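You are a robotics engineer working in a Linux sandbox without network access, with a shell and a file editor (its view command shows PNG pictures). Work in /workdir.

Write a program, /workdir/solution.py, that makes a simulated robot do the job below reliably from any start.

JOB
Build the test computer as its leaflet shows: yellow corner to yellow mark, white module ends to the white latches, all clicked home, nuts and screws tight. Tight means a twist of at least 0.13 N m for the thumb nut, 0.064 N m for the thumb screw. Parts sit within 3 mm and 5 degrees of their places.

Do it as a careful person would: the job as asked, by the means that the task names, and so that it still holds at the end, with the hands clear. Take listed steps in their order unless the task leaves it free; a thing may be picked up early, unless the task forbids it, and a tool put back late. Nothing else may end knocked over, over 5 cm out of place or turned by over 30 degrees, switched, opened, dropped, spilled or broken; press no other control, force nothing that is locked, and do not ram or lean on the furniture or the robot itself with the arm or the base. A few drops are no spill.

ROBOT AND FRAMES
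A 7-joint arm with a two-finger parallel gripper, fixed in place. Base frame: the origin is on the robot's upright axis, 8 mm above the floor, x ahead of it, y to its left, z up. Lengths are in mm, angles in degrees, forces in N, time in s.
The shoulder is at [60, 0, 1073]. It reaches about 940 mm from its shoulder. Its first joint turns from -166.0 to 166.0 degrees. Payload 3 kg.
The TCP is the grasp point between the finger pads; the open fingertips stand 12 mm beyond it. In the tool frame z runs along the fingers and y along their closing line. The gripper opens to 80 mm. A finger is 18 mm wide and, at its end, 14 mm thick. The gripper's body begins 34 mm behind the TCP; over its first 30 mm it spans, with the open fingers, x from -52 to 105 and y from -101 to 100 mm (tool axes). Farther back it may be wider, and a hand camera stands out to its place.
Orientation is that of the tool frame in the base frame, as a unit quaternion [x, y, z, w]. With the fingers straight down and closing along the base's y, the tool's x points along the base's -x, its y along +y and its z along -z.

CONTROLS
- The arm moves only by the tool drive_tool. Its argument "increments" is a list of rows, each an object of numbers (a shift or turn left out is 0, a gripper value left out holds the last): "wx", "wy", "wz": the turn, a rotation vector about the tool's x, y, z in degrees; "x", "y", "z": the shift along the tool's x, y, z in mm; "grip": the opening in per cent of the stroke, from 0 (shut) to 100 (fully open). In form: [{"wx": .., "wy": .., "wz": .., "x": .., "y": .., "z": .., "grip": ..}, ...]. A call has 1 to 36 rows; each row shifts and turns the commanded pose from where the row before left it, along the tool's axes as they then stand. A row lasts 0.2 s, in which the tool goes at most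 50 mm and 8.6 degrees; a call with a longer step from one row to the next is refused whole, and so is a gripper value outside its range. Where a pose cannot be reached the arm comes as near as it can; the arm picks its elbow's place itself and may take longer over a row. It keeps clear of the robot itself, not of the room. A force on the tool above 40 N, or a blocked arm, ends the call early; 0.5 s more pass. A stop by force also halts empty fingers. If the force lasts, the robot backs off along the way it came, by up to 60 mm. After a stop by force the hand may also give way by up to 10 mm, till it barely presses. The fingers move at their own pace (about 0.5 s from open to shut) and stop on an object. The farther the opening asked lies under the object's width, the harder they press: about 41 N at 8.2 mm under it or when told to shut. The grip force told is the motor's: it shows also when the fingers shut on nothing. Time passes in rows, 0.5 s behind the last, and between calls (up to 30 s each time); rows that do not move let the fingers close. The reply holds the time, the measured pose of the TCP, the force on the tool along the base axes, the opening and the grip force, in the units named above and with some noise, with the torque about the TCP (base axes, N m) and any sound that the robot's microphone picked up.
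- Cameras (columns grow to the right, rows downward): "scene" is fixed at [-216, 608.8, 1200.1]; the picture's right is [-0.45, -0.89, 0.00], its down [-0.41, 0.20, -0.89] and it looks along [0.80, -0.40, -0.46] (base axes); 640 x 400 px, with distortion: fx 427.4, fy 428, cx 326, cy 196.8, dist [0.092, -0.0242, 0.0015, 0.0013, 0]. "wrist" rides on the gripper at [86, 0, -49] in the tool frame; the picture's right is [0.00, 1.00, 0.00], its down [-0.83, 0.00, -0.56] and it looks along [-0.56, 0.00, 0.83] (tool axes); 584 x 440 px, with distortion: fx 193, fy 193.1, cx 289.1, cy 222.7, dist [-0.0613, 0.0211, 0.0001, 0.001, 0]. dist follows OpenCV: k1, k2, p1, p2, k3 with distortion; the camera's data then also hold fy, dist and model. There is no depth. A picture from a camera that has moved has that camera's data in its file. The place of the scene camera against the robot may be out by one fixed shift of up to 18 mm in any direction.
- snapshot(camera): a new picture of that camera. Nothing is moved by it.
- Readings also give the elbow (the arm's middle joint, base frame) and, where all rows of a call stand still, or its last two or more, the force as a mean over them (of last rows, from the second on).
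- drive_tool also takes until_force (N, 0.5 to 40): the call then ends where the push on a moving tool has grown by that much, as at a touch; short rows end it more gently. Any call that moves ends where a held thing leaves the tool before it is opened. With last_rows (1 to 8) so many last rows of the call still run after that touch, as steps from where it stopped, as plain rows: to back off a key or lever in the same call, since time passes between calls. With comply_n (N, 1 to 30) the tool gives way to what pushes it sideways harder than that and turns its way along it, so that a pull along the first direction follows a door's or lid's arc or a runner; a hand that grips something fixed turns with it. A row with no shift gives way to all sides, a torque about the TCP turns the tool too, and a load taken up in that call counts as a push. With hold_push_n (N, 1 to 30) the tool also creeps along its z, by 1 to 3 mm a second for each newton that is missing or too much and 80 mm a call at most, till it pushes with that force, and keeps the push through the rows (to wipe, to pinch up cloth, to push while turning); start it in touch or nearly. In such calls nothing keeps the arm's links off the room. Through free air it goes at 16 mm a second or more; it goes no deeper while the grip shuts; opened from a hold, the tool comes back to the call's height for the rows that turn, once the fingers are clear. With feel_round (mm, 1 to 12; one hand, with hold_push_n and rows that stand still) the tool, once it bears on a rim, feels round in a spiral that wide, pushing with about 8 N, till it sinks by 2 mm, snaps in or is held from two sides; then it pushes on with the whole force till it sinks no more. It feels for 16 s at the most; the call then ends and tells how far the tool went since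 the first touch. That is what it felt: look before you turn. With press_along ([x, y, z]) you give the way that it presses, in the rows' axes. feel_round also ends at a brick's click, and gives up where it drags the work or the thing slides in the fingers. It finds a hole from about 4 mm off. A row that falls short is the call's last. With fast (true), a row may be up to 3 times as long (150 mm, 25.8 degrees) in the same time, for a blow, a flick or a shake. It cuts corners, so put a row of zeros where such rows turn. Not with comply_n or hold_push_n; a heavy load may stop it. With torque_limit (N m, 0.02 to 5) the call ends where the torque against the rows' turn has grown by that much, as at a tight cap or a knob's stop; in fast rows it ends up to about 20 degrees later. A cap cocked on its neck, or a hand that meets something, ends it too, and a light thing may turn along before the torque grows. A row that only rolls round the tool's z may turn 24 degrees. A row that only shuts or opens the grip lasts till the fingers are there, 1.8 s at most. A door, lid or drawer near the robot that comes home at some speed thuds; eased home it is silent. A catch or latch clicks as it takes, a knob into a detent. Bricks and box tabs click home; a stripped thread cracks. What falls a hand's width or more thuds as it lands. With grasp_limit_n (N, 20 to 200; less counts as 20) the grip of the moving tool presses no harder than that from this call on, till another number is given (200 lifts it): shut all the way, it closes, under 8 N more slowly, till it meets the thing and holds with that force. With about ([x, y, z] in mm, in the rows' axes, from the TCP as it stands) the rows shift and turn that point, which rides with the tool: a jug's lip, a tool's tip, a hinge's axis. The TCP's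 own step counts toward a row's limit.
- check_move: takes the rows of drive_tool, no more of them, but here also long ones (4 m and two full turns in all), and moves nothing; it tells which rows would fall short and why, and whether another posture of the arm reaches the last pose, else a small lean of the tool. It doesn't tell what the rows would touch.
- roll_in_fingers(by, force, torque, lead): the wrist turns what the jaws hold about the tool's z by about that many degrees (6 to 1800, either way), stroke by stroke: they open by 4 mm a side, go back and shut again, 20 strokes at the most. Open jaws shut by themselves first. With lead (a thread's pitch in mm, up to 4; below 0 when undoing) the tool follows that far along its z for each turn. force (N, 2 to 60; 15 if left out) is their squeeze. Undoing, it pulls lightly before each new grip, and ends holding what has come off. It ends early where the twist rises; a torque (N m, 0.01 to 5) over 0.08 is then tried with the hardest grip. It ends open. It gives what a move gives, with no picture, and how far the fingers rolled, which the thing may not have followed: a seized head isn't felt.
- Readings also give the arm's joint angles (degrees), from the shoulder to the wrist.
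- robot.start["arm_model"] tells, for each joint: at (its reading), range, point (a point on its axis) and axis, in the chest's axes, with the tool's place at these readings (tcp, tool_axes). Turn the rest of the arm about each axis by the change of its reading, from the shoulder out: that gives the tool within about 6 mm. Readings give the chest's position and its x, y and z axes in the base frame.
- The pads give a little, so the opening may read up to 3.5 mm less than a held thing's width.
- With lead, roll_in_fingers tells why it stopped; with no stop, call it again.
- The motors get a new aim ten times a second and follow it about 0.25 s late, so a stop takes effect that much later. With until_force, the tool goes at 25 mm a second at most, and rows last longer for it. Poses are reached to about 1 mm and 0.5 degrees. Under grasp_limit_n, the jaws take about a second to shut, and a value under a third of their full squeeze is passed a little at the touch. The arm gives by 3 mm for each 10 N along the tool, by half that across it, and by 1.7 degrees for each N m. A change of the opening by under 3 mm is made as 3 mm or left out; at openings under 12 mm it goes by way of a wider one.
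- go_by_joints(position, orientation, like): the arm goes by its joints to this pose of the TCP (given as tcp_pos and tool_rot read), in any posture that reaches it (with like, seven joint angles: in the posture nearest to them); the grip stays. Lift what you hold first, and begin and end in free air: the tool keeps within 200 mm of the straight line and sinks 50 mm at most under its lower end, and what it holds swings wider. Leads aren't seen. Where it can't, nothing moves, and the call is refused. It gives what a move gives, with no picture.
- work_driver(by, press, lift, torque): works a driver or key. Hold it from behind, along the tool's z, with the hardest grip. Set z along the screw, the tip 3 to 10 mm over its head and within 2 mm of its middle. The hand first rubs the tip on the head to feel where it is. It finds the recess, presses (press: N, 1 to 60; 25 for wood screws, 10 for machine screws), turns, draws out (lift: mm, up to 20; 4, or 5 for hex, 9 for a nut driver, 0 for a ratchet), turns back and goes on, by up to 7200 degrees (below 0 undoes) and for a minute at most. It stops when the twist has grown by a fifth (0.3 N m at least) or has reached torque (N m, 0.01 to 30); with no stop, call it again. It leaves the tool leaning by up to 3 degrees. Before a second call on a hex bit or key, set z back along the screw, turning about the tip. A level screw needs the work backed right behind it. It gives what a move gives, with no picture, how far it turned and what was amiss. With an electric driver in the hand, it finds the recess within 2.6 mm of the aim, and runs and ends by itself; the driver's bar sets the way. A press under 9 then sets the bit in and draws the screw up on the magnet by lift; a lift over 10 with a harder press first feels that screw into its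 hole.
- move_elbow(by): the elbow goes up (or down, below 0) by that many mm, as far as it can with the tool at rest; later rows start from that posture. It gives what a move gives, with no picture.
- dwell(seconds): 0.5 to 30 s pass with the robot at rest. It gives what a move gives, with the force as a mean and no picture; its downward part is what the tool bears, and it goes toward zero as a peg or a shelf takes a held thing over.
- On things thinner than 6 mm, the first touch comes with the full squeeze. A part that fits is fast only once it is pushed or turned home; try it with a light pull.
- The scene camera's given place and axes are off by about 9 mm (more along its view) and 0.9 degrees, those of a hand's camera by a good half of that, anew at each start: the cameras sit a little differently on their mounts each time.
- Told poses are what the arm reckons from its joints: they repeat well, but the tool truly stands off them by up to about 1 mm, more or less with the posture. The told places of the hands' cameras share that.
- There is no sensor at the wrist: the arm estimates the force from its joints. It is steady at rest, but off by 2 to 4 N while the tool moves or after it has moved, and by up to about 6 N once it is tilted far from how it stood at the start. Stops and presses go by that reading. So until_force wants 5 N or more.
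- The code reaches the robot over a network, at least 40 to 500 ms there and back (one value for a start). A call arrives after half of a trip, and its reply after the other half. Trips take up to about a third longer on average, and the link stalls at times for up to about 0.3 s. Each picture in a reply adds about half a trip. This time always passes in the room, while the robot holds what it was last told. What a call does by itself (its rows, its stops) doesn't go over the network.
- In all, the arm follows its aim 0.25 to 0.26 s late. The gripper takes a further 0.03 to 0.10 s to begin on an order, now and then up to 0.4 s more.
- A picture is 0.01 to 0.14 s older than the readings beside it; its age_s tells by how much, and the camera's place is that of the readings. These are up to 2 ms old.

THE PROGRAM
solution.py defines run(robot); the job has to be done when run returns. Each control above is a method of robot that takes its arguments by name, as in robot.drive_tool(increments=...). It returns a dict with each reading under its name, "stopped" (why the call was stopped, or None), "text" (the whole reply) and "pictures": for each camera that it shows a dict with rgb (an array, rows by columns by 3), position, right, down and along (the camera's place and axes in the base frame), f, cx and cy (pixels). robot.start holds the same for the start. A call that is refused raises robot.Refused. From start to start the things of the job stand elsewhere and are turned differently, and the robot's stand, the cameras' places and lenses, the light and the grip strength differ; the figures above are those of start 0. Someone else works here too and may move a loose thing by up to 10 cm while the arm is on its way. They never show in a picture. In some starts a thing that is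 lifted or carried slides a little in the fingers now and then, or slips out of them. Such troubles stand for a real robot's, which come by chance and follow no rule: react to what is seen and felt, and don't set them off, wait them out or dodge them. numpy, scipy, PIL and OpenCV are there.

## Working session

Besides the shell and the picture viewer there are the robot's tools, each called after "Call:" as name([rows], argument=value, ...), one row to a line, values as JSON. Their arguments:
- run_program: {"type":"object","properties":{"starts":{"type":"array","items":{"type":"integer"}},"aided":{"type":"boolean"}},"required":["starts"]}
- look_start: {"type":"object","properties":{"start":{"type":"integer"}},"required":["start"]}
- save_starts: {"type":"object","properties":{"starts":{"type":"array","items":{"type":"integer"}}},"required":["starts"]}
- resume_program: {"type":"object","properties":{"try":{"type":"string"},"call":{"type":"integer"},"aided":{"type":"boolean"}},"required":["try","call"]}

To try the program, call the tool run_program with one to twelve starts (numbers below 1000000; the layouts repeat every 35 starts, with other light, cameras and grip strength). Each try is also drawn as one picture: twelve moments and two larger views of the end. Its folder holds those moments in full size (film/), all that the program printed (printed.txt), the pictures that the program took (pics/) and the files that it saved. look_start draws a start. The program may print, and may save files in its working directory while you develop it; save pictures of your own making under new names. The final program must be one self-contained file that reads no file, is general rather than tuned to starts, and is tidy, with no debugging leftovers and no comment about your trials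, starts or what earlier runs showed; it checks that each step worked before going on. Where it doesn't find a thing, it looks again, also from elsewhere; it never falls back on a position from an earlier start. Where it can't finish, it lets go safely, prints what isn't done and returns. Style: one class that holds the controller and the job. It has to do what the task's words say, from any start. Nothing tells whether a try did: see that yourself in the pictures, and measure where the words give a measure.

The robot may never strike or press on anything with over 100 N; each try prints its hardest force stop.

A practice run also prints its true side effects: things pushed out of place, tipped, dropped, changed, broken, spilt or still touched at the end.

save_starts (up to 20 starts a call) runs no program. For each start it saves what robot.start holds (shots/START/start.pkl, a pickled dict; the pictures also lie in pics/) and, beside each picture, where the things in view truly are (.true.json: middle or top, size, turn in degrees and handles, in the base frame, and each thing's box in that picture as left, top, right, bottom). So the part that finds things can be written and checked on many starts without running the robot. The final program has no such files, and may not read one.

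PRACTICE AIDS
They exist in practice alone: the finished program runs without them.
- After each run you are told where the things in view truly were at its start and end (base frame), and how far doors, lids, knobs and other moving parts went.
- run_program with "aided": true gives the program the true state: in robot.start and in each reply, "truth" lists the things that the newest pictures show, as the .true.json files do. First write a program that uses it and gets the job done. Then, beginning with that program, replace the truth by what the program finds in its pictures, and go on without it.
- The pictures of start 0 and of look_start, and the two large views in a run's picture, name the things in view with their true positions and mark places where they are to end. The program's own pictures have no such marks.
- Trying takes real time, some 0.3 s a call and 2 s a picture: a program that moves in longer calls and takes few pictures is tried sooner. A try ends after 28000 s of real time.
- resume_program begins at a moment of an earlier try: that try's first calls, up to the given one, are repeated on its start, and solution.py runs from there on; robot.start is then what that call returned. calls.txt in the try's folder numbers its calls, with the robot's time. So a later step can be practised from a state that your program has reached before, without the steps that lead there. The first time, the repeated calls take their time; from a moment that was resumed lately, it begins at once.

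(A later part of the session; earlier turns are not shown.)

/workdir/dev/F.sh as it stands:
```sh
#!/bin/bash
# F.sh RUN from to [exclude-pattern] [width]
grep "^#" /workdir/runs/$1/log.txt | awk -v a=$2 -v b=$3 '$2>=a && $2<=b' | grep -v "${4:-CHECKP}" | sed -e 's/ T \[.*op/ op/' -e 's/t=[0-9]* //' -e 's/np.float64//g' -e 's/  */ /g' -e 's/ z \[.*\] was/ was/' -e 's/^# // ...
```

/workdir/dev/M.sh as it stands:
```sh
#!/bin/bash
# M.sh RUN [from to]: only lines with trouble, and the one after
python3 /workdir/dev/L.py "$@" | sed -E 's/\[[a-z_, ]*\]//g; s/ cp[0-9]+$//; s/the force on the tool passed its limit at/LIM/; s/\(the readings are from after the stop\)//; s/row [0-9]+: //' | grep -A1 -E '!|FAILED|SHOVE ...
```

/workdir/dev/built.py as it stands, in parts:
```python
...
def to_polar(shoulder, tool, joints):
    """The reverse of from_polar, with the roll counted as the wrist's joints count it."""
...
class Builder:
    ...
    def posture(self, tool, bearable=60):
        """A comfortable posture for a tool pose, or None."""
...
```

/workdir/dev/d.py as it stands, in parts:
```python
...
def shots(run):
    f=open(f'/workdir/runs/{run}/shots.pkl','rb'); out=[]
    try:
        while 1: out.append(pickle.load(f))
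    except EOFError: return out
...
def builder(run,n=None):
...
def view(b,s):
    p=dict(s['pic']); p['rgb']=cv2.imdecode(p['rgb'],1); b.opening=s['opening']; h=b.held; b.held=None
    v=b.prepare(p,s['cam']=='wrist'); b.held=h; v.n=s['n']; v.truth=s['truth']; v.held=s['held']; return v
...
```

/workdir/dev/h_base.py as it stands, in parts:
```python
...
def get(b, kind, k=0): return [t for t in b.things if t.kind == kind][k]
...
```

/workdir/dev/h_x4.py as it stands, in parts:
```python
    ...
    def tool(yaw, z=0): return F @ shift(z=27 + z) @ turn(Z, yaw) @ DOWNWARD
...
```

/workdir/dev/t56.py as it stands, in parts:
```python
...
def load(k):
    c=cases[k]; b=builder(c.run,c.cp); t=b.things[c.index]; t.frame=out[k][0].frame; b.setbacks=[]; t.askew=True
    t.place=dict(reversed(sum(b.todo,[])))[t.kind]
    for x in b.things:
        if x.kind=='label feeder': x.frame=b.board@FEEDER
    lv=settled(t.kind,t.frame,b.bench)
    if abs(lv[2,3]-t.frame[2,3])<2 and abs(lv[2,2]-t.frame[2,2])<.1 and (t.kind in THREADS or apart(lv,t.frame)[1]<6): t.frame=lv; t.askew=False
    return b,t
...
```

Call:
run_program(starts=[141,144,147,150,152,157,169,174], aided=true)

```text
start 141: the program ran to its end; ended at 2835 s after 1367 calls; force stops 1, the hardest at 44 N; side effects: none; picture: runs/040_start141/film.png
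truly, at the start (base frame, mm): processor middle [591.0, 95.0, 761.0], turned -63.0 degrees; heat sink middle [811.0, 59.0, 766.0], turned -55.0 degrees; thumb nut middle [721.0, 350.0, 755.0], turned 97.0 degrees; thumb nut middle [812.0, 164.0, 755.0], turned -132.0 degrees; cooler fan middle [667.0, 22.0, 754.0], turned -52.0 degrees; long memory module middle [706.0, 240.0, 771.0], turned -42.0 degrees; long memory module middle [725.0, 223.0, 771.0], turned -42.0 degrees; long memory module middle [745.0, 206.0, 771.0], turned -42.0 degrees; long memory module middle [764.0, 189.0, 771.0], turned -42.0 degrees; graphics card middle [391.0, 494.0, 761.0], turned 51.0 degrees; network card middle [395.0, 635.0, 786.0], turned -54.0 degrees; sound card middle [365.0, 669.0, 786.0], turned -54.0 degrees; thumb screw middle [295.0, 500.0, 753.0], turned 96.0 degrees; thumb screw middle [263.0, 400.0, 753.0], turned 72.0 degrees; thumb screw middle [221.0, 442.0, 753.0], turned 164.0 degrees; boot stick middle [628.0, -23.0, 773.0], turned -49.0 degrees
truly, at the end (base frame, mm): heat sink middle [524.0, 288.0, 796.0], turned -49.0 degrees; thumb nut middle [564.0, 321.0, 797.0], turned 1.0 degrees; thumb nut middle [485.0, 253.0, 797.0], turned -101.0 degrees; cooler fan middle [524.0, 288.0, 819.0], turned 131.0 degrees; long memory module middle [579.0, 223.0, 790.0], turned -49.0 degrees; long memory module middle [484.0, 334.0, 790.0], turned -49.0 degrees; long memory module middle [469.0, 350.0, 790.0], turned -49.0 degrees; long memory module middle [565.0, 240.0, 790.0], turned -49.0 degrees; graphics card middle [497.0, 416.0, 805.0], turned -49.0 degrees; network card middle [481.0, 452.0, 805.0], turned -49.0 degrees; sound card middle [451.0, 479.0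, 805.0], turned -49.0 degrees; thumb screw middle [556.0, 464.0, 844.0], turned -76.0 degrees; thumb screw middle [530.0, 494.0, 844.0], turned 6.0 degrees; thumb screw middle [504.0, 524.0, 844.0], turned -58.0 degrees; boot stick middle [452.0, 225.0, 795.0], turned -49.0 degrees; mainboard test frame middle [499.0, 338.0, 792.0], turned -49.0 degrees
truly, parts that move: mailer right inner wall turns from 90 (shut) to 0 (open) degrees: -0 at the start, -0 to -0 on the way, -0 at the end

start 144: the program ran to its end; ended at 2982 s after 1460 calls; force stops 0; side effects: none; picture: runs/040_start144/film.png
truly, at the start (base frame, mm): processor middle [458.0, 265.0, 757.0], turned -4.0 degrees; heat sink middle [668.0, 411.0, 762.0], turned -105.0 degrees; thumb nut middle [510.0, 324.0, 750.0], turned 105.0 degrees; thumb nut middle [687.0, 249.0, 750.0], turned -154.0 degrees; cooler fan middle [611.0, 329.0, 749.0], turned -35.0 degrees; long memory module middle [487.0, 487.0, 766.0], turned -7.0 degrees; long memory module middle [513.0, 484.0, 766.0], turned -7.0 degrees; long memory module middle [539.0, 481.0, 766.0], turned -7.0 degrees; long memory module middle [565.0, 478.0, 766.0], turned -7.0 degrees; graphics card middle [37.0, 589.0, 782.0], turned -13.0 degrees; network card middle [83.0, 561.0, 753.0], turned -13.0 degrees; sound card middle [-49.0, 615.0, 782.0], turned -13.0 degrees; thumb screw middle [336.0, 662.0, 748.0], turned 105.0 degrees; thumb screw middle [162.0, 312.0, 748.0], turned 71.0 degrees; thumb screw middle [-137.0, 519.0, 748.0], turned 138.0 degrees; boot stick middle [570.0, 245.0, 769.0], turned 4.0 degrees
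truly, at the end (base frame, mm): heat sink middle [313.0, 440.0, 791.0], turned 167.0 degrees; thumb nut middle [300.0, 389.0, 793.0], turned -171.0 degrees; thumb nut middle [324.0, 490.0, 793.0], turned 104.0 degrees; cooler fan middle [313.0, 440.0, 815.0], turned -13.0 degrees; long memory module middle [230.0, 458.0, 785.0], turned -13.0 degrees; long memory module middle [394.0, 420.0, 785.0], turned -13.0 degrees; long memory module middle [373.0, 425.0, 785.0], turned -13.0 degrees; long memory module middle [252.0, 453.0, 786.0], turned -13.0 degrees; graphics card middle [214.0, 528.0, 801.0], turned -13.0 degrees; network card middle [180.0, 547.0, 801.0], turned -13.0 degrees; sound card middle [140.0, 551.0, 801.0], turned -13.0 degrees; thumb screw middle [233.0, 601.0, 840.0], turned 12.0 degrees; thumb screw middle [155.0, 619.0, 840.0], turned 14.0 degrees; thumb screw middle [194.0, 610.0, 840.0], turned 7.0 degrees; boot stick middle [291.0, 347.0, 790.0], turned -13.0 degrees; mainboard test frame middle [262.0, 465.0, 788.0], turned -13.0 degrees
truly, parts that move: mailer right inner wall turns from 90 (shut) to 0 (open) degrees: -0 at the start, -0 to -0 on the way, -0 at the end

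start 147: the program ran to its end; ended at 3095 s after 1343 calls; force stops 0; side effects: none; picture: runs/040_start147/film.png
truly, at the start (base frame, mm): processor middle [637.0, 187.0, 754.0], turned -59.0 degrees; heat sink middle [821.0, 208.0, 759.0], turned 162.0 degrees; thumb nut middle [542.0, 190.0, 748.0], turned -96.0 degrees; thumb nut middle [681.0, -11.0, 748.0], turned -116.0 degrees; cooler fan middle [703.0, 99.0, 747.0], turned 129.0 degrees; long memory module middle [669.0, 318.0, 763.0], turned -45.0 degrees; long memory module middle [688.0, 299.0, 763.0], turned -45.0 degrees; long memory module middle [706.0, 281.0, 763.0], turned -45.0 degrees; long memory module middle [725.0, 263.0, 763.0], turned -45.0 degrees; graphics card middle [262.0, 611.0, 779.0], turned -44.0 degrees; network card middle [396.0, 624.0, 755.0], turned 134.0 degrees; sound card middle [202.0, 678.0, 779.0], turned -44.0 degrees; thumb screw middle [41.0, 539.0, 746.0], turned 72.0 degrees; thumb screw middle [302.0, 534.0, 746.0], turned 54.0 degrees; thumb screw middle [179.0, 443.0, 746.0], turned 151.0 degrees; boot stick middle [610.0, 25.0, 766.0], turned -53.0 degrees
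truly, at the end (base frame, mm): heat sink middle [468.0, 347.0, 789.0], turned -42.0 degrees; thumb nut middle [504.0, 385.0, 790.0], turned 162.0 degrees; thumb nut middle [434.0, 308.0, 790.0], turned 177.0 degrees; cooler fan middle [468.0, 347.0, 812.0], turned 138.0 degrees; long memory module middle [407.0, 403.0, 782.0], turned -42.0 degrees; long memory module middle [423.0, 388.0, 783.0], turned -42.0 degrees; long memory module middle [515.0, 305.0, 783.0], turned -42.0 degrees; long memory module middle [531.0, 290.0, 782.0], turned -42.0 degrees; graphics card middle [427.0, 472.0, 798.0], turned -42.0 degrees; network card middle [407.0, 505.0, 798.0], turned -42.0 degrees; sound card middle [374.0, 528.0, 798.0], turned -42.0 degrees; thumb screw middle [421.0, 580.0, 837.0], turned -13.0 degrees; thumb screw middle [480.0, 526.0, 837.0], turned -48.0 degrees; thumb screw middle [450.0, 553.0, 837.0], turned -157.0 degrees; boot stick middle [405.0, 276.0, 788.0], turned -43.0 degrees; mainboard test frame middle [438.0, 394.0, 785.0], turned -42.0 degrees

start 150: the program ran to its end; ended at 2639 s after 1238 calls; force stops 0; side effects: none; picture: runs/040_start150/film.png
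truly, at the start (base frame, mm): processor middle [514.0, -87.0, 759.0], turned -73.0 degrees; heat sink middle [778.0, -121.0, 764.0], turned -124.0 degrees; thumb nut middle [666.0, -175.0, 752.0], turned 4.0 degrees; thumb nut middle [897.0, 37.0, 752.0], turned 13.0 degrees; cooler fan middle [623.0, -77.0, 751.0], turned -46.0 degrees; long memory module middle [696.0, 52.0, 768.0], turned -54.0 degrees; long memory module middle [711.0, 31.0, 768.0], turned -54.0 degrees; long memory module middle [726.0, 10.0, 768.0], turned -54.0 degrees; long memory module middle [742.0, -11.0, 768.0], turned -54.0 degrees; graphics card middle [424.0, 416.0, 784.0], turned -56.0 degrees; network card middle [408.0, 459.0, 784.0], turned -56.0 degrees; sound card middle [457.0, 565.0, 755.0], turned 2.0 degrees; thumb screw middle [518.0, 465.0, 750.0], turned 135.0 degrees; thumb screw middle [226.0, 323.0, 750.0], turned 36.0 degrees; thumb screw middle [322.0, 389.0, 750.0], turned -145.0 degrees; boot stick middle [543.0, -164.0, 771.0], turned -46.0 degrees
truly, at the end (base frame, mm): heat sink middle [524.0, 118.0, 794.0], turned -56.0 degrees; thumb nut middle [480.0, 90.0, 795.0], turned 68.0 degrees; thumb nut middle [566.0, 148.0, 795.0], turned 57.0 degrees; cooler fan middle [524.0, 118.0, 817.0], turned -56.0 degrees; long memory module middle [476.0, 188.0, 787.0], turned -56.0 degrees; long memory module middle [558.0, 67.0, 788.0], turned -56.0 degrees; long memory module middle [488.0, 170.0, 788.0], turned -56.0 degrees; long memory module middle [570.0, 49.0, 787.0], turned -56.0 degrees; graphics card middle [511.0, 250.0, 803.0], turned -56.0 degrees; network card middle [500.0, 288.0, 803.0], turned -56.0 degrees; sound card middle [473.0, 318.0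, 803.0], turned -56.0 degrees; thumb screw middle [531.0, 357.0, 842.0], turned 2.0 degrees; thumb screw middle [576.0, 291.0, 842.0], turned -57.0 degrees; thumb screw middle [553.0, 324.0, 842.0], turned 12.0 degrees; boot stick middle [444.0, 66.0, 793.0], turned -56.0 degrees; mainboard test frame middle [504.0, 172.0, 790.0], turned -56.0 degrees

start 152: the program ran to its end; ended at 3119 s after 1302 calls; force stops 0; side effects: none; picture: runs/040_start152/film.png
truly, at the start (base frame, mm): processor middle [531.0, 191.0, 750.0], turned -44.0 degrees; heat sink middle [775.0, 316.0, 755.0], turned -32.0 degrees; thumb nut middle [656.0, 196.0, 744.0], turned 20.0 degrees; thumb nut middle [635.0, 95.0, 744.0], turned -18.0 degrees; cooler fan middle [700.0, 131.0, 743.0], turned -116.0 degrees; long memory module middle [563.0, 334.0, 759.0], turned -29.0 degrees; long memory module middle [585.0, 321.0, 759.0], turned -29.0 degrees; long memory module middle [608.0, 308.0, 759.0], turned -29.0 degrees; long memory module middle [631.0, 295.0, 759.0], turned -29.0 degrees; graphics card middle [318.0, 693.0, 775.0], turned -44.0 degrees; network card middle [66.0, 544.0, 743.0], turned -111.0 degrees; sound card middle [258.0, 759.0, 775.0], turned -44.0 degrees; thumb screw middle [108.0, 641.0, 742.0], turned -75.0 degrees; thumb screw middle [240.0, 359.0, 742.0], turned -156.0 degrees; thumb screw middle [163.0, 429.0, 742.0], turned 94.0 degrees; boot stick middle [605.0, 154.0, 762.0], turned -49.0 degrees
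truly, at the end (base frame, mm): heat sink middle [441.0, 419.0, 785.0], turned 143.0 degrees; thumb nut middle [473.0, 460.0, 786.0], turned -13.0 degrees; thumb nut middle [410.0, 377.0, 786.0], turned 146.0 degrees; cooler fan middle [441.0, 419.0, 808.0], turned 143.0 degrees; long memory module middle [392.0, 456.0, 779.0], turned -37.0 degrees; long memory module middle [491.0, 381.0, 779.0], turned -37.0 degrees; long memory module middle [509.0, 368.0, 778.0], turned -37.0 degrees; long memory module middle [374.0, 469.0, 778.0], turned -37.0 degrees; graphics card middle [388.0, 539.0, 794.0], turned -37.0 degrees; network card middle [364.0, 570.0, 794.0], turned -37.0 degrees; sound card middle [330.0, 591.0, 794.0], turned -37.0 degrees; thumb screw middle [403.0, 622.0, 833.0], turned 28.0 degrees; thumb screw middle [371.0, 646.0, 833.0], turned 0.0 degrees; thumb screw middle [435.0, 598.0, 833.0], turned 0.0 degrees; boot stick middle [384.0, 343.0, 784.0], turned -37.0 degrees; mainboard test frame middle [406.0, 463.0, 781.0], turned -37.0 degrees

start 157: the program ran to its end; ended at 2675 s after 1196 calls; force stops 0; side effects: none; picture: runs/040_start157/film.png
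truly, at the start (base frame, mm): processor middle [598.0, 130.0, 748.0], turned -74.0 degrees; heat sink middle [824.0, 177.0, 753.0], turned -47.0 degrees; thumb nut middle [676.0, 484.0, 742.0], turned -65.0 degrees; thumb nut middle [837.0, 51.0, 742.0], turned 47.0 degrees; cooler fan middle [771.0, 14.0, 741.0], turned 4.0 degrees; long memory module middle [751.0, 323.0, 758.0], turned -48.0 degrees; long memory module middle [769.0, 303.0, 758.0], turned -48.0 degrees; long memory module middle [786.0, 284.0, 758.0], turned -48.0 degrees; long memory module middle [803.0, 264.0, 758.0], turned -48.0 degrees; graphics card middle [323.0, 724.0, 755.0], turned 127.0 degrees; network card middle [392.0, 685.0, 773.0], turned -53.0 degrees; sound card middle [365.0, 714.0, 773.0], turned -53.0 degrees; thumb screw middle [329.0, 573.0, 740.0], turned 39.0 degrees; thumb screw middle [193.0, 542.0, 740.0], turned 68.0 degrees; thumb screw middle [187.0, 641.0, 740.0], turned 64.0 degrees; boot stick middle [737.0, 102.0, 760.0], turned -78.0 degrees
truly, at the end (base frame, mm): heat sink middle [535.0, 360.0, 783.0], turned 133.0 degrees; thumb nut middle [573.0, 394.0, 784.0], turned 2.0 degrees; thumb nut middle [498.0, 323.0, 784.0], turned -124.0 degrees; cooler fan middle [535.0, 360.0, 806.0], turned -47.0 degrees; long memory module middle [578.0, 314.0, 777.0], turned -47.0 degrees; long memory module middle [593.0, 298.0, 777.0], turned -47.0 degrees; long memory module middle [478.0, 420.0, 777.0], turned -47.0 degrees; long memory module middle [493.0, 404.0, 777.0], turned -47.0 degrees; graphics card middle [503.0, 487.0, 792.0], turned -47.0 degrees; network card middle [485.0, 522.0, 792.0], turned -47.0 degrees; sound card middle [454.0, 547.0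, 792.0], turned -47.0 degrees; thumb screw middle [559.0, 537.0, 832.0], turned -58.0 degrees; thumb screw middle [504.0, 595.0, 832.0], turned -38.0 degrees; thumb screw middle [532.0, 566.0, 831.0], turned -37.0 degrees; boot stick middle [466.0, 294.0, 782.0], turned -47.0 degrees; mainboard test frame middle [508.0, 408.0, 779.0], turned -47.0 degrees

start 169: the program ran to its end; ended at 3042 s after 1328 calls; force stops 0; side effects: none; picture: runs/040_start169/film.png
truly, at the start (base frame, mm): processor middle [673.0, 115.0, 753.0], turned -20.0 degrees; heat sink middle [867.0, 105.0, 758.0], turned -51.0 degrees; thumb nut middle [821.0, -87.0, 746.0], turned -1.0 degrees; thumb nut middle [776.0, -48.0, 746.0], turned -10.0 degrees; cooler fan middle [730.0, 37.0, 745.0], turned 165.0 degrees; long memory module middle [733.0, 232.0, 762.0], turned -36.0 degrees; long memory module middle [754.0, 217.0, 762.0], turned -36.0 degrees; long memory module middle [775.0, 202.0, 762.0], turned -36.0 degrees; long memory module middle [796.0, 187.0, 762.0], turned -36.0 degrees; graphics card middle [407.0, 610.0, 748.0], turned 111.0 degrees; network card middle [291.0, 356.0, 743.0], turned -126.0 degrees; sound card middle [101.0, 343.0, 743.0], turned 135.0 degrees; thumb screw middle [233.0, 244.0, 744.0], turned -119.0 degrees; thumb screw middle [366.0, 148.0, 744.0], turned -6.0 degrees; thumb screw middle [252.0, 421.0, 744.0], turned -55.0 degrees; boot stick middle [591.0, -16.0, 765.0], turned -19.0 degrees
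truly, at the end (base frame, mm): heat sink middle [516.0, 231.0, 787.0], turned 142.0 degrees; thumb nut middle [485.0, 189.0, 789.0], turned -98.0 degrees; thumb nut middle [549.0, 271.0, 789.0], turned 103.0 degrees; cooler fan middle [517.0, 231.0, 811.0], turned 142.0 degrees; long memory module middle [451.0, 282.0, 781.0], turned -38.0 degrees; long memory module middle [566.0, 192.0, 781.0], turned -38.0 degrees; long memory module middle [583.0, 179.0, 781.0], turned -38.0 degrees; long memory module middle [468.0, 269.0, 782.0], turned -38.0 degrees; graphics card middle [466.0, 352.0, 797.0], turned -38.0 degrees; network card middle [444.0, 384.0, 797.0], turned -38.0 degrees; sound card middle [409.0, 405.0, 797.0], turned -38.0 degrees; thumb screw middle [452.0, 460.0, 836.0], turned -13.0 degrees; thumb screw middle [483.0, 435.0, 836.0], turned 9.0 degrees; thumb screw middle [515.0, 410.0, 836.0], turned -4.0 degrees; boot stick middle [459.0, 155.0, 786.0], turned 142.0 degrees; mainboard test frame middle [482.0, 275.0, 784.0], turned -38.0 degrees

start 174: the program ran to its end; ended at 3443 s after 1283 calls; force stops 0; side effects: none; picture: runs/040_start174/film.png
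truly, at the start (base frame, mm): processor middle [616.0, 176.0, 752.0], turned -32.0 degrees; heat sink middle [851.0, 223.0, 758.0], turned -6.0 degrees; thumb nut middle [335.0, 290.0, 746.0], turned -113.0 degrees; thumb nut middle [720.0, 173.0, 746.0], turned -77.0 degrees; cooler fan middle [824.0, 70.0, 745.0], turned -142.0 degrees; long memory module middle [702.0, 347.0, 762.0], turned -39.0 degrees; long memory module middle [723.0, 331.0, 762.0], turned -39.0 degrees; long memory module middle [743.0, 315.0, 762.0], turned -39.0 degrees; long memory module middle [763.0, 299.0, 762.0], turned -39.0 degrees; graphics card middle [307.0, 617.0, 778.0], turned -58.0 degrees; network card middle [292.0, 661.0, 777.0], turned -58.0 degrees; sound card middle [264.0, 696.0, 777.0], turned -58.0 degrees; thumb screw middle [521.0, 719.0, 744.0], turned -132.0 degrees; thumb screw middle [175.0, 457.0, 744.0], turned 120.0 degrees; thumb screw middle [570.0, 568.0, 744.0], turned -82.0 degrees; boot stick middle [641.0, 60.0, 764.0], turned -30.0 degrees
truly, at the end (base frame, mm): heat sink middle [512.0, 358.0, 787.0], turned 140.0 degrees; thumb nut middle [478.0, 319.0, 789.0], turned 101.0 degrees; thumb nut middle [545.0, 399.0, 789.0], turned 43.0 degrees; cooler fan middle [512.0, 358.0, 811.0], turned -40.0 degrees; long memory module middle [559.0, 319.0, 781.0], turned -40.0 degrees; long memory module middle [464.0, 398.0, 781.0], turned -40.0 degrees; long memory module middle [447.0, 413.0, 781.0], turned -40.0 degrees; long memory module middle [576.0, 305.0, 781.0], turned -40.0 degrees; graphics card middle [464.0, 482.0, 797.0], turned -40.0 degrees; network card middle [442.0, 515.0, 796.0], turned -40.0 degrees; sound card middle [408.0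, 536.0, 796.0], turned -40.0 degrees; thumb screw middle [453.0, 590.0, 836.0], turned -4.0 degrees; thumb screw middle [514.0, 539.0, 836.0], turned 10.0 degrees; thumb screw middle [484.0, 564.0, 836.0], turned 176.0 degrees; boot stick middle [451.0, 286.0, 786.0], turned 140.0 degrees; mainboard test frame middle [478.0, 405.0, 783.0], turned -40.0 degrees
```

```bash
cd /workdir; for s in 141 144 147 150 152 157 169 174; do echo "== $s"; grep -v "^#" runs/040_start$s/printed.txt | head -3 | cut -c1-200; W=260 bash dev/M.sh 040_start$s; done
```

```text
== 141
108:sink2.53@415,63,-22 FIT42(0,0,31;0,0,180)->55,-5 h1.87 c55.8/56 115:! the held thing left the tool
125:sink2.67@414,52,-22 FIT42(0,0,31;180,0,180)->55,-5 h2.04 c55.8/56 151:p1e(-0.2,0.3,-0.5) I1.67(-0.6,0.8,-0.2)z-0.3
548:mod2.32@209,102,-16 FIT30(0,0,42;-90,0,180)->-7,-5 h4.71 c5.4/6 560:SLID-0.9,-0.0,0.0 <snap> 575:! LIM 44 N  <pop>
591:mod1.55@-452,-106,-19 600:mod1.69@-452,-106,-19 MOVE174(10,0,19;-90,0,90)->-408,-174 h2.24 c36.9/38
822:net1.39@-294,100,-16 FIT30(0,0,49;-90,0,180)->-98,45 h1.16 c1.5/1.6 828:! the held thing left the tool
840:net1.14@-295,90,-11 FIT102(0,0,49;-90,0,180)->-98,45 h1.32 c1.5/1.6 <snap> 866:p0e(-0.1,-0.2,0.2) I2.54(-0.4,-0.5,1.0)z-0.0
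935:gfx2.04@-224,45,-6 MOVE446(7,90,68;-90,0,90)->-281,-159 h1.0 939:! the force on the tool changed by as much as was asked
950:gfx1.77@-224,45,-6 MOVE456(14,78,40;0,-90,0)->-281,-159 h2.31 c1.2/1.5 958:SLID-1.1,0.7,-0.1
1161:screw1.06@-266,-32,-15 MOVE293(-6,1,14;-90,-35,-90)->-243,-148 h1.2 c12.6/25.4 1169:ERR-8.3,-4.5,0.3 1174:ERR2.0,8.2,0.8 1175:! the held thing left the tool
1186:screw1.53@-264,-128,3 MOVE252(-9,0,9;0,45,0)->-319,-148 h3.1 c12.3/13.8
1215:screw1.14@-314,-147,-15 FIT67(-9,0,22;180,41,180)->-58,135 h1.76 c12.6/13.5 1224:ERR-0.6,-0.3,1.9 <thud> 1226:! the held thing left the tool
1236:screw1.21@-362,-123,-15 1245:screw1.04@-362,-122,-15 MOVE190(-6,0,12;90,0,90)->-322,-140 h1.51 c24.3/25.0
== 144
778:SHORT 4 row 3, 4 (the arm would meet the robot's body; short by 5.0 mm and 0.0 degrees; another posture 779:SHORT 6 row 5 (row 5: the arm would meet the robot's body; short by 30.0 mm and 7.0 degrees; another posture o 780:SHORT 6 row 5, 6 (row 5: the arm 
805:SHORT 4 row 3, 4 (the arm would meet the robot's body; short by 5.0 mm and 0.0 degrees; another posture 806:SHORT 6 row 5, 6 (row 5: the arm would meet the robot's body; short by 27.0 mm and 7.0 degrees; another postur 807:SHORT 6 row 5, 6 (row 5: the arm 
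== 147
153:nut1.26@223,-84,-13 MOVE152(-6,0,24;180,76,180)->225,-164 h1.05 c16.8/17.6 <thud> 163:! the held thing left the tool
173:nut1.43@170,-57,-13 182:nut1.56@171,-57,-14 MOVE335(-4,-0,16;90,-35,90)->198,-35 h1.53 c31.5/33.0
239:nut1.2@345,-92,-13 MOVE220(-6,2,15;-104,0,-90)->211,-145 h2.19 c29.5/30.0 <thud> 249:! the held thing left the tool
259:nut1.72@342,-74,-13 268:nut1.66@342,-74,-13 MOVE164(-7,0,26;180,64,180)->225,-149 h1.34 c16.5/17.6
1091:screw1.16@-237,-133,-15 MOVE150(-8,0,21;180,76,180)->-246,-141 h1.25 c12.8/13.8 <thud> 1101:! the held thing left the tool
1111:screw1.09@-304,-131,-15 1120:screw1.28@-304,-131,-15 FIT200(-9,0,22;180,41,180)->-98,135 h1.78 c12.8/13.5 1141:p2e(-0.0,-0.3,4.6) r r T T I0.77(0.4,-0.3,-0.8)z-0.3
1204:screw1.04@-245,-142,-15 FIT69(-9,0,22;180,41,180)->-58,135 h1.64 c12.8/13.5 1211:! the held thing left the tool
1221:screw1.38@-267,-162,3 MOVE239(-9,0,9;0,45,0)->-244,-149 h2.97 c12.5/13.8
== 150
== 152
24:scene 0.5 [ -1.8 -22.3 3.1] ypr [ 0.3 0.5 -0.5] 60:STOCK  69:cpu3.07@263,-132,-9 FIT68(0,0,11;180,0,180)->55,-5 h1.62 c36.3/37.5 76:! the held thing left the tool
86:cpu0.83@264,-131,-9 FIT68(0,0,11;0,0,180)->55,-5 h0.6 c12.2/37.5 92:! the cpu was not gripped 
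103:cpu0.87@266,-127,-12 RESCUE553(0,1,16;-90,30,180)->-440,-154 h1.51 c34.3/37.6 111:ERR-2.9,-1.2,0.4 114:ERR-2.1,-2.2,0.1
173:sink2.7@382,114,-22 FIT42(0,0,31;0,0,180)->55,-5 h0.04 176:! the sink is not where it was 
186:sink2.56@370,62,-22 195:sink2.73@370,62,-22 FIT42(0,0,31;0,0,180)->55,-5 h1.85 c55.8/56 206:SLID0.5,-0.6,-0.0 219:p1e(-0.2,0.3,0.1) I1.96(-0.1,0.6,-0.8)z-0.2
867:snd1.23@-298,136,-16 FIT31(0,0,55;-90,0,180)->-138,45 h1.09 c1.7/1.6 873:! the held thing left the tool
884:snd1.06@-298,135,-16 FIT92(0,0,55;-90,0,180)->-138,45 h1.01 c1.7/1.6 <snap> 911:p0e(-0.2,0.1,-0.2) I1.9(-0.5,-0.1,0.0)z0.2
== 157
== 169
== 174
941:screw1.52@-26,184,-15 941:SHOVE screw False 74 [40. 23.] 77 [-12.6 180.1 -0.8] ypr [ -90.2 -4.5 -173.7]
956:screw1.6@-5,215,-16 956:SHOVE screw False 129 [ 33. -33.] 77 [ -0.4 245.7 21.1] ypr [ -80.7 4.4 -155.7]
971:screw1.77@17,209,-16 971:SHOVE screw False 97 [ 44. -12.] 78 [ 8.6 187.8 3.3] ypr [ 50.2 -3.2 169.8]
986:screw1.68@42,181,-16 986:SHOVE screw False 45 [46. -0.] 73 [ 46.5 188.9 0.3] ypr [ -90.2 -6.2 -172. ]
1001:screw1.51@76,214,-16 MOVE368(-6,-1,14;90,-35,90)->-197,-30 h1.43 c12.5/25.4 1009:SLID-3.9,-8.6,4.0 1012:ERR-7.4,-4.1,3.7
```

View /workdir/runs/040_start141/film.png

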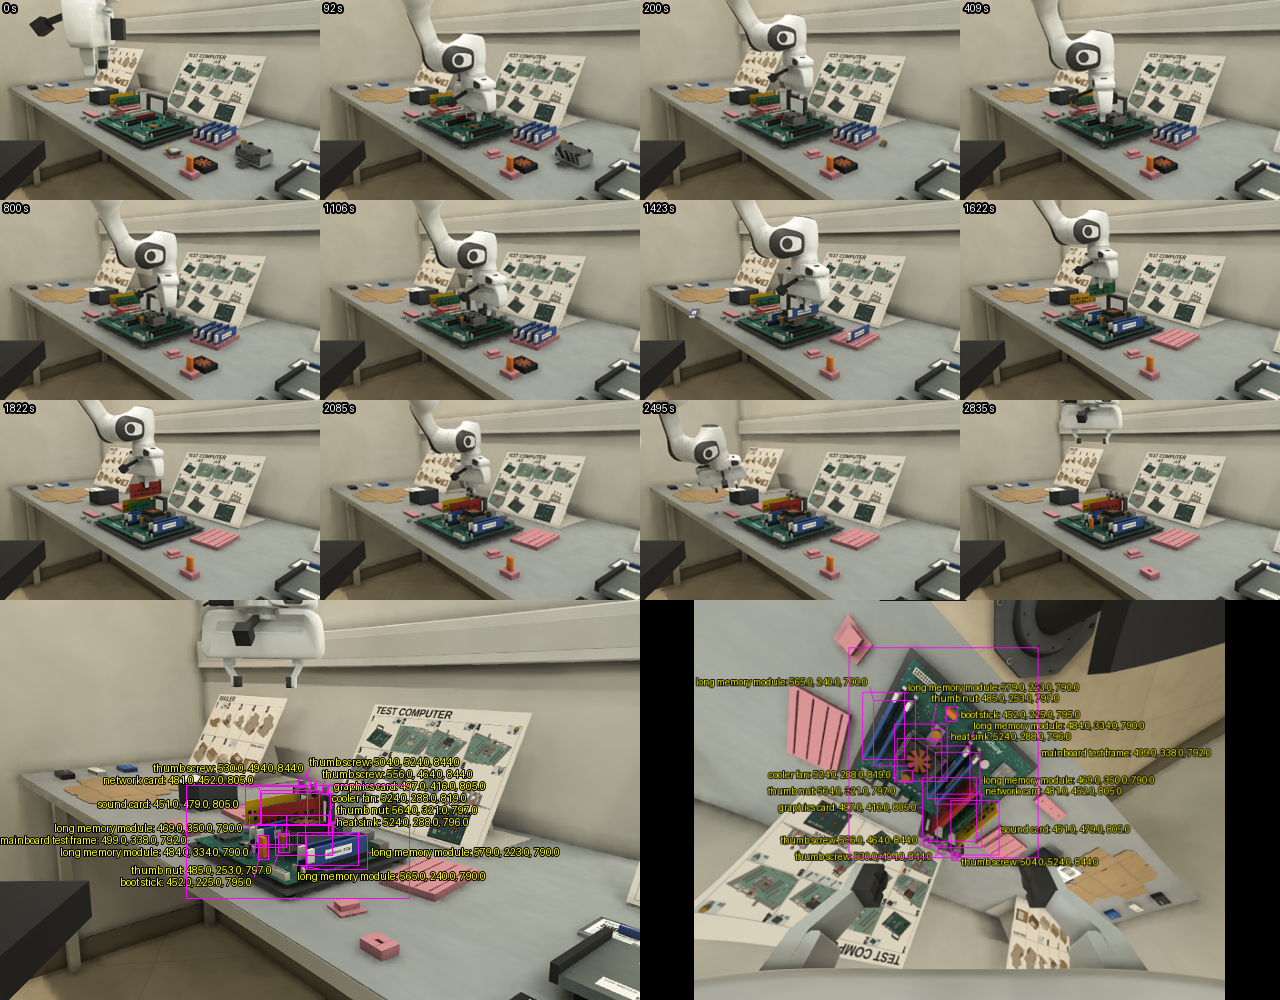

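```bash
cd /workdir && bash dev/F.sh 040_start141 558 576 "" 230 | tail -22; bash dev/F.sh 040_start144 774 812 "" 200 | cut -c1-200 | head -50
```

```text
560 in hand memory module 5.1 True [(0.41, '0.9 1.3 -2.1d'), (0.6, '-0.0 4.8 -0.1d')] ERR [-0.9 -0. 0. ] yaw -49.0 tilt 0 was ERR [-1. -0.1 4.8] y
560 base 0.41 [-0.14 0.09 0.12]
564 in hand memory module 5.1 False [(0.48, '-0.1 0.1 0.0d'), (0.49, '-0.2 0.4 0.3d')] ERR [-0.3 0.4 -0.4] yaw -49.0 tilt 0 was ERR [-0.4 0.4 -0.2] y
564 base 0.39 [-0.48 -0.1 0.13]
566 end back [-0.1 -0.1 7.8] ypr [-0.1 -0. 2.4] F [3.16, 4.03, 3.71] op 5.1 {}
567 level [-0.1 -0.5 5.5] ypr [-0.1 -0.1 0.1] F [1.87, 1.24, 7.34] op 5.1 {}
568 press [-0.1 0.3 4.3] ypr [-0.1 -0.2 0.2] F [0.03, 0.55, 13.17] op 5.1 {}
569 press [0.8 0.5 3.7] ypr [-0. -0.2 0.4] F [0.56, 1.7, 15.36] op 5.1 {}
570 press [0.4 0.9 2.7] ypr [-0. -0.2 0.4] F [1.97, 1.77, 16.28] op 5.1 {}
571 press [0.2 1.6 1.1] ypr [-0. -0.2 0.4] F [-0.17, 2.33, 19.04] op 5.1 {}
572 press [0.1 1.7 0.8] ypr [-0. -0.1 0.7] F [-0.98, 3.31, 23.85] op 5.1 {}
573 press [ 0.5 1.4 -0. ] ypr [-0.2 -0.4 0.5] F [0.74, 1.61, 25.26] op 5.1 {}
574 press [ 0.4 1.4 -0.2] ypr [-0.2 -0.4 0.5] F [-0.56, 0.01, 29.92] op 5.1 {}
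575 MISHAP stopped in row 5: the force on the tool passed its limit at 44 N (the readings are from after the stop); the commanded pose is now the measured one ['carry_out', 'insert', 'press', 'creep', 'drive']
778 SHORT 4 row 3, 4 (row 3: the arm would meet the robot's body; short by 5.0 mm and 0.0 degrees; another posture of the arm reaches the last pose)
779 SHORT 6 row 5 (row 5: the arm would meet the robot's body; short by 30.0 mm and 7.0 degrees; another posture of the arm reaches the last pose)
780 SHORT 6 row 5, 6 (row 5: the arm would meet the robot's body; short by 32.0 mm and 4.0 degrees; another posture of the arm reaches the last pose)
781 SHORT 8 row 6, 7 (row 6: the arm would meet the robot's body; short by 18.0 mm and 5.0 degrees; another posture of the arm reaches the last pose)
784 SHORT 5 row 3, 4 (row 3: the arm would meet the robot's body; short by 8.0 mm and 2.0 degrees; another posture of the arm reaches the last pose)
784 WAY 4
785 SHORT 7 row 4, 5 (row 4: the arm would meet the robot's body; short by 33.0 mm and 4.0 degrees; another posture of the arm reaches the last pose)
785 WAY 5
786 SHORT 5 row 3 (row 3: the arm would meet the robot's body; short by 43.0 mm and 6.0 degrees; another posture of the arm reaches the last pose)
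786 WAY 6
787 SHORT 9 row 5, 6, 7, 8, 9 (row 5: the arm would meet the robot's body; short by 19.0 mm and 3.0 degrees; another posture of the arm reaches the last pose)
787 WAY 7
788 SHORT 8 row 6, 7, 8 (row 6: the arm would meet the robot's body; short by 9.0 mm and 3.0 degrees; another posture of the arm reaches the last pose)
790 SHORT 5 row 3, 4, 5 (row 3: the arm would meet the robot's body; short by 9.0 mm and 3.0 degrees; another posture of the arm reaches the last pose)
790 WAY 8
791 SHORT 8 row 7, 8 (row 7: the arm would meet the robot's body; short by 10.0 mm and 1.0 degrees; another posture of the arm reaches the last pose)
793 SHORT 4 row 3, 4 (row 3: the arm would meet the robot's body; short by 8.0 mm and 1.0 degrees; another posture of the arm reaches the last pose)
793 WAY 9
794 SHORT 10 row 7, 9, 10 (row 7: the arm would meet the robot's body; short by 20.0 mm and 7.0 degrees; another posture of the arm reaches the last pose)
795 MISHAP stopped in row 1: the arm was blocked (arm near the robot's body); the commanded pose is now the measured one ['next_move', 'examine', 'close_views', 'look', 'travel', 'find_way', 'follow',
805 SHORT 4 row 3, 4 (row 3: the arm would meet the robot's body; short by 5.0 mm and 0.0 degrees; another posture of the arm reaches the last pose)
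806 SHORT 6 row 5, 6 (row 5: the arm would meet the robot's body; short by 27.0 mm and 7.0 degrees; another posture of the arm reaches the last pose)
807 SHORT 6 row 5, 6 (row 5: the arm would meet the robot's body; short by 33.0 mm and 4.0 degrees; another posture of the arm reaches the last pose)
808 SHORT 8 row 6, 7 (row 6: the arm would meet the robot's body; short by 9.0 mm and 3.0 degrees; another posture of the arm reaches the last pose)
811 SHORT 5 row 3 (row 3: the arm would meet the robot's body; short by 28.0 mm and 8.0 degrees; another posture of the arm reaches the last pose)
811 WAY 4
812 SHORT 7 row 4, 5 (row 4: the arm would meet the robot's body; short by 44.0 mm and 6.0 degrees; another posture of the arm reaches the last pose)
812 WAY 5
```

```bash
cd /workdir && grep -n "^# 57[0-5] " runs/040_start141/log.txt | grep -i "snap\|heard" | cut -c1-160; bash dev/F.sh 040_start144 813 850 "SHORT" 160 | cut -c1-160 | head -20; sed -n '775,779p;795,797p' runs/040_start144/calls.txt | cut -c1-260; cd dev; cat > t73.py <<'EOF'
from d import *
r='040_start144'
for s in shots(r):
    if 768<s['n']<850: 
        b=builder(r,0) if 'b' not in dir() else b
        v=view(b,s); print(s['n'],s['cam'],np.round(to_polar(b.shoulder,v.tool,s.get('joints',[0]*7)),0) if s['cam']=='wrist' else '', np.round(v.tool[:3,3]) if s['cam']=='wrist' else '')
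print(s.keys())
EOF
python3 t73.py
```

```text
813 WAY 6
814 WAY 7
815 WAY 8
816 WAY 9
819 WAY 10
823 WAY 11
829 WAY 12
832 WAY 13
835 WAY 14
838 WAY 15
839 WAY 16
843 WAY 17
846 WAY 18
847 WAY 19
848 WAY 20
849 WAY 21
775 1583.2 s drive_tool
776 1584.5 s move_elbow
777 1584.7 s snapshot
778 1585.0 s check_move
779 1585.2 s check_move
795 1595.1 s drive_tool
796 1596.2 s drive_tool
797 1600.0 s check_move
773 wrist [100. 673. 864.  -0.  20.   0.] [-58. 663. 864.]
777 wrist [ 93. 676. 865.  -0.   0.  -7.] [ 21. 675. 865.]
800 wrist [100. 673. 864.   0.  20.   0.] [-58. 663. 864.]
804 wrist [ 93. 676. 865.  -0.  -0.  -7.] [ 21. 675. 865.]
dict_keys(['n', 'cam', 'pic', 'truth', 'opening', 'held'])
```

```bash
cd /workdir && bash dev/F.sh 040_start144 850 1010 "SHORT" 160 | cut -c1-100 | grep -v "WAY" | head -8; grep -c SHORT runs/040_start144/log.txt; grep -l "robot's body" runs/03[4-9]_*/log.txt runs/040*/log.txt | xargs grep -c "robot's body"; cd dev; cat > t73.py <<'EOF'
from d import *
import json
r='040_start144'; b=builder(r,0)
for s in shots(r):
    if 800<s['n']<1030 and s['cam']=='wrist': 
        v=view(b,s); p=b.posture(v.tool); print(s['n'],np.round(to_polar(b.shoulder,v.tool,[0]*7),0), np.round(v.tool[:3,3]),np.round(p.wrist),np.round(p.elbow))
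for k in range(0,35,4): print(json.load(open(glob.glob(f'/workdir/shots/{k}/pics/*scene.json')[0]))['position'],end=' ')
print(json.load(open(f'/workdir/runs/{r}/pics/000_scene.json'))['position'])
EOF
python3 t73.py
```

```text
996 close sound card 1.19 [-334.9 64.9 -15.6] ypr [-0.1 -3.4 -0. ]
996 level 0.01 [34.8 86.6]
996 PLAN sound card fit 30 [ 0. 0. 55.] ypr [-90. 0. 180.] -> [-138. 45. 3.] ypr [0. 0. 0.]
999 hover sound card 1.16 1.19 [-0.3 -0.7 0.7] ERR [-0.3 -0. -0.1] yaw -13.0 tilt 3 z [747.0, 817.0]
1001 closed 1.5 want 1.6 31.3 [0.3, 1.1, 2.1]
1004 in hand sound card 1.5 False [(0.49, '0.1 -0.0 0.1d'), (0.5, '0.1 -3.2 2.5d')] ERR [-0.3 -0.4 0
1008 in hand sound card 1.5 False [(0.53, '0.0 0.3 0.2d'), (0.54, '0.0 0.4 0.3d')] ERR [-0.4 -0.2 -0
1008 base 0.42 [ 0.18 -0.09 0.1 ]
139
runs/035_start52/log.txt:1
runs/035_start65/log.txt:2
runs/036_start57/log.txt:2
runs/036_start59/log.txt:2
runs/039_start109/log.txt:8
runs/039_start64/log.txt:4
runs/040_start144/log.txt:276
804 [ 93. 676. 865.  -0.  -0.  -7.] [ 21. 675. 865.] [  26.  587. 1072.] [  45.  253. 1279.]
996 [107. 676. 865.   0.  -0.   7.] [-136.  647.  865.] [-111.  562. 1072.] [ -14.  243. 1279.]
999 [101. 607. 840.  -3.   1.  24.] [-58. 596. 840.] [ -47.  514. 1049.] [  14.  223. 1307.]
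1004 [101. 606. 863.  -3.   1.  24.] [-55. 595. 863.] [ -43.  513. 1072.] [  17.  212. 1317.]
1007 [ 82. 534. 897.  -0.   0.   5.] [135. 529. 897.] [ 122.  442. 1104.] [  81.  149. 1363.]
1011 [ 82. 534. 836.  -0.   0.   5.] [136. 529. 836.] [ 122.  442. 1043.] [  86.  187. 1340.]
1027 [ 82. 605. 883.  -0.  20.  -0.] [147. 599. 883.] [ 144.  587. 1107.] [  95.  243. 1289.]
[-216.0, 608.8, 1200.1] [1089.6, -28.7, 1215.6] [915.9, -420.5, 1267.7] [-447.7, 583.4, 1261.7] [712.4, -592.2, 1202.4] [624.6, -659.9, 1248.5] [774.6, -729.3, 1170.3] [-189.7, 798.0, 1219.1] [-525.0, 447.1, 1154.4] [1108.6, 45.9, 1254.6]
```

```bash
cd /workdir && grep "GO HOME" runs/0{39,40}_*/log.txt | cut -c1-100; grep -B3 -A3 "GO HOME" runs/040_start144/log.txt | cut -c1-200; grep -n "snap\|pop" runs/040_start141/log.txt | sed -n '1,6p' | cut -c1-150; cat dev/h_base.py | head -70
```

```text
runs/039_start61/log.txt:# 946 t=1825 GO HOME
runs/039_start64/log.txt:# 1941 t=3154 GO HOME
runs/039_start64/log.txt:# 2089 t=3186 GO HOME
runs/039_start64/log.txt:# 2237 t=3217 GO HOME
runs/039_start64/log.txt:# 2385 t=3248 GO HOME
runs/039_start64/log.txt:# 2533 t=3279 GO HOME
runs/039_start64/log.txt:# 2681 t=3310 GO HOME
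runs/039_start64/log.txt:# 2829 t=3342 GO HOME
runs/039_start64/log.txt:# 2977 t=3375 GO HOME
runs/039_start64/log.txt:# 3125 t=3406 GO HOME
runs/039_start64/log.txt:# 3272 t=3437 GO HOME
runs/039_start64/log.txt:# 3419 t=3468 GO HOME
runs/039_start64/log.txt:# 3566 t=3498 GO HOME
runs/039_start64/log.txt:# 3713 t=3529 GO HOME
runs/039_start64/log.txt:# 3860 t=3559 GO HOME
runs/039_start64/log.txt:# 4007 t=3592 GO HOME
runs/039_start64/log.txt:# 4154 t=3624 GO HOME
runs/039_start64/log.txt:# 4301 t=3655 GO HOME
runs/039_start64/log.txt:# 4448 t=3687 GO HOME
runs/039_start64/log.txt:# 4595 t=3720 GO HOME
3:3 [4] snapshot {'camera': 'wrist'} -> {}
6:6 [5] snapshot {'camera': 'wrist'} -> {}
9:9 [9] snapshot {'camera': 'wrist'} -> {}
12:12 [12] snapshot {'camera': 'wrist'} -> {}
15:15 [14] snapshot {'camera': 'wrist'} -> {}
18:18 [17] snapshot {'camera': 'wrist'} -> {}
import pickle, time, traceback, os, warnings
warnings.simplefilter('ignore', UserWarning)
np.set_printoptions(suppress=True, precision=2, linewidth=200)
def fmt(F):
    return '%s ypr %s' % (np.round(F[:3, 3], 1), np.round(Rotation.from_matrix(F[:3, :3]).as_euler('ZYX', degrees=True), 1))
class Spy:
    """wraps the robot: counts calls, logs them, stores pictures"""
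    def __init__(s, robot, n0=0):
        s._r = robot; s.start = robot.start; s.Refused = robot.Refused; s.n = n0; s.log = open('log.txt', 'w'); s.owner = None; s.t0 = time.time(); s.t = 0
        s.truth = robot.start.get('truth')
    def __getattr__(s, name):
        f = getattr(s._r, name)
        def call(**kw):
            s.n += 1
            try: r = f(**kw)
            except s.Refused as e:
                s.log.write('%d %s REFUSED %s\n' % (s.n, name, e)); s.log.flush(); raise
            s.t = r.get('t', s.t)
            k = {a: (b if a != 'increments' else '%d rows grip %s' % (len(b), b[-1].get('grip'))) for a, b in kw.items()}
            skip = ('text', 'pictures', 'truth', 'elbow', 'chest position', 'chest axes', 'tool_rot', 'taken', "joints allow a turn about the tool's z of")
            s.log.write('%d [%.0f] %s %s -> %s\n' % (s.n, time.time() - s.t0, name, k, {a: b for a, b in r.items() if a not in skip and b is not None})); s.log.flush()
            if name == 'snapshot':
                s.truth = r.get('truth'); o = s.owner
                pic = dict(r['pictures'][kw['camera']]); pic['rgb'] = cv2.imencode('.png', pic['rgb'])[1]
                pickle.dump(dict(n=s.n, cam=kw['camera'], pic=pic, truth=s.truth, opening=o.opening, held=o.held and (o.held.kind, o.held.grip)), open('shots.pkl', 'ab'))
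            return r
        return call
def say(*a):
    SPY.log.write('# %d t=%.0f ' % (SPY.n, SPY.t) + ' '.join(str(x) for x in a) + '\n'); SPY.log.flush()
def state(b):
    d = {k: v for k, v in vars(b).items() if k not in ('robot', 'overview', 'covers', 'reading', 'views') and not callable(v)}
    d['things'] = [Record(**{**vars(t), 'shape': None}) for t in b.things]; d['held'] = next((c for c, t in zip(d['things'], b.things) if t is b.held), None)
    d['scene'] = b.scene and Record(eye=b.scene.eye, gains=b.scene.gains)
    d['reading'] = {k: v for k, v in b.reading.items() if k != 'pictures'}
    return d
def checkpoint(b, tag):
    say('CHECKPOINT', tag); pickle.dump(state(b), open('cp_%d.pkl' % SPY.n, 'wb'))
def begin(robot, cp=None):
    global SPY
    SPY = Spy(robot, int(cp.split('_')[-1]) if cp else 0)
    if cp:
        b = Builder.__new__(Builder); vars(b).update(pickle.load(open('/workdir/runs/%s.pkl' % cp, 'rb'))); b.robot = SPY; b.overview = []; b.covers = {}; b.views = []; b.setbacks = getattr(b, 'setbacks', [])
        for t in b.things: t.shape = SHAPES[t.kind]; t.doubted = False; t.mishaps = getattr(t, 'mishaps', 0)
        if 'tcp_pos' in robot.start: b.note(robot.start)
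    else:
        b = Builder(SPY)
    SPY.owner = b
    return b
TN = {'stick in its stand': 'boot stick', 'processor on its stand': 'processor', 'memory module': 'long memory module'}
def err(t, frame=None):
    c = carry(t.frame if frame is None else frame, t.shape.middle)
    T = [x for x in SPY.truth or [] if x['name'] == TN.get(t.kind, t.kind)]
    if not T: return ''
    x = min(T, key=lambda x: norm(c - x['centre']))
    return 'ERR %s yaw %s tilt %s z %s' % (np.round(c - x['centre'], 1), x['yaw'], x['tilt'], x['foot_top_z'])
def get(b, kind, k=0): return [t for t in b.things if t.kind == kind][k]
def rep(b, tag, goal=None):
    r = b.reading; F = b.tool @ b.held.grip if b.held else b.tool
    say(tag, fmt(inverse(b.board if goal is None else goal) @ F), 'F', r.get('mean force', r['force']), 'T', r['ft_torque'], 'op', r['opening'], {k: v for k, v in r.items() if k not in ('t', 'tcp_pos', 'tool_rot', 'force', 'mean force', 'ft_torque', 'opening', 'grip_force', 'joint angles', 'elbow', 'chest position', 'chest axes', 'text', 'pictures', 'truth', 'stops so far', "joints allow a turn about the tool's z of") and v is not None and not k.startswith('stopped ')})
def slid(tool, f, t):
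    s = step_of(inverse(tool) @ f @ inverse(t.grip)); return '%.1f %.1f %.1fd' % (s[0], s[2], np.degrees(s[4]))
```

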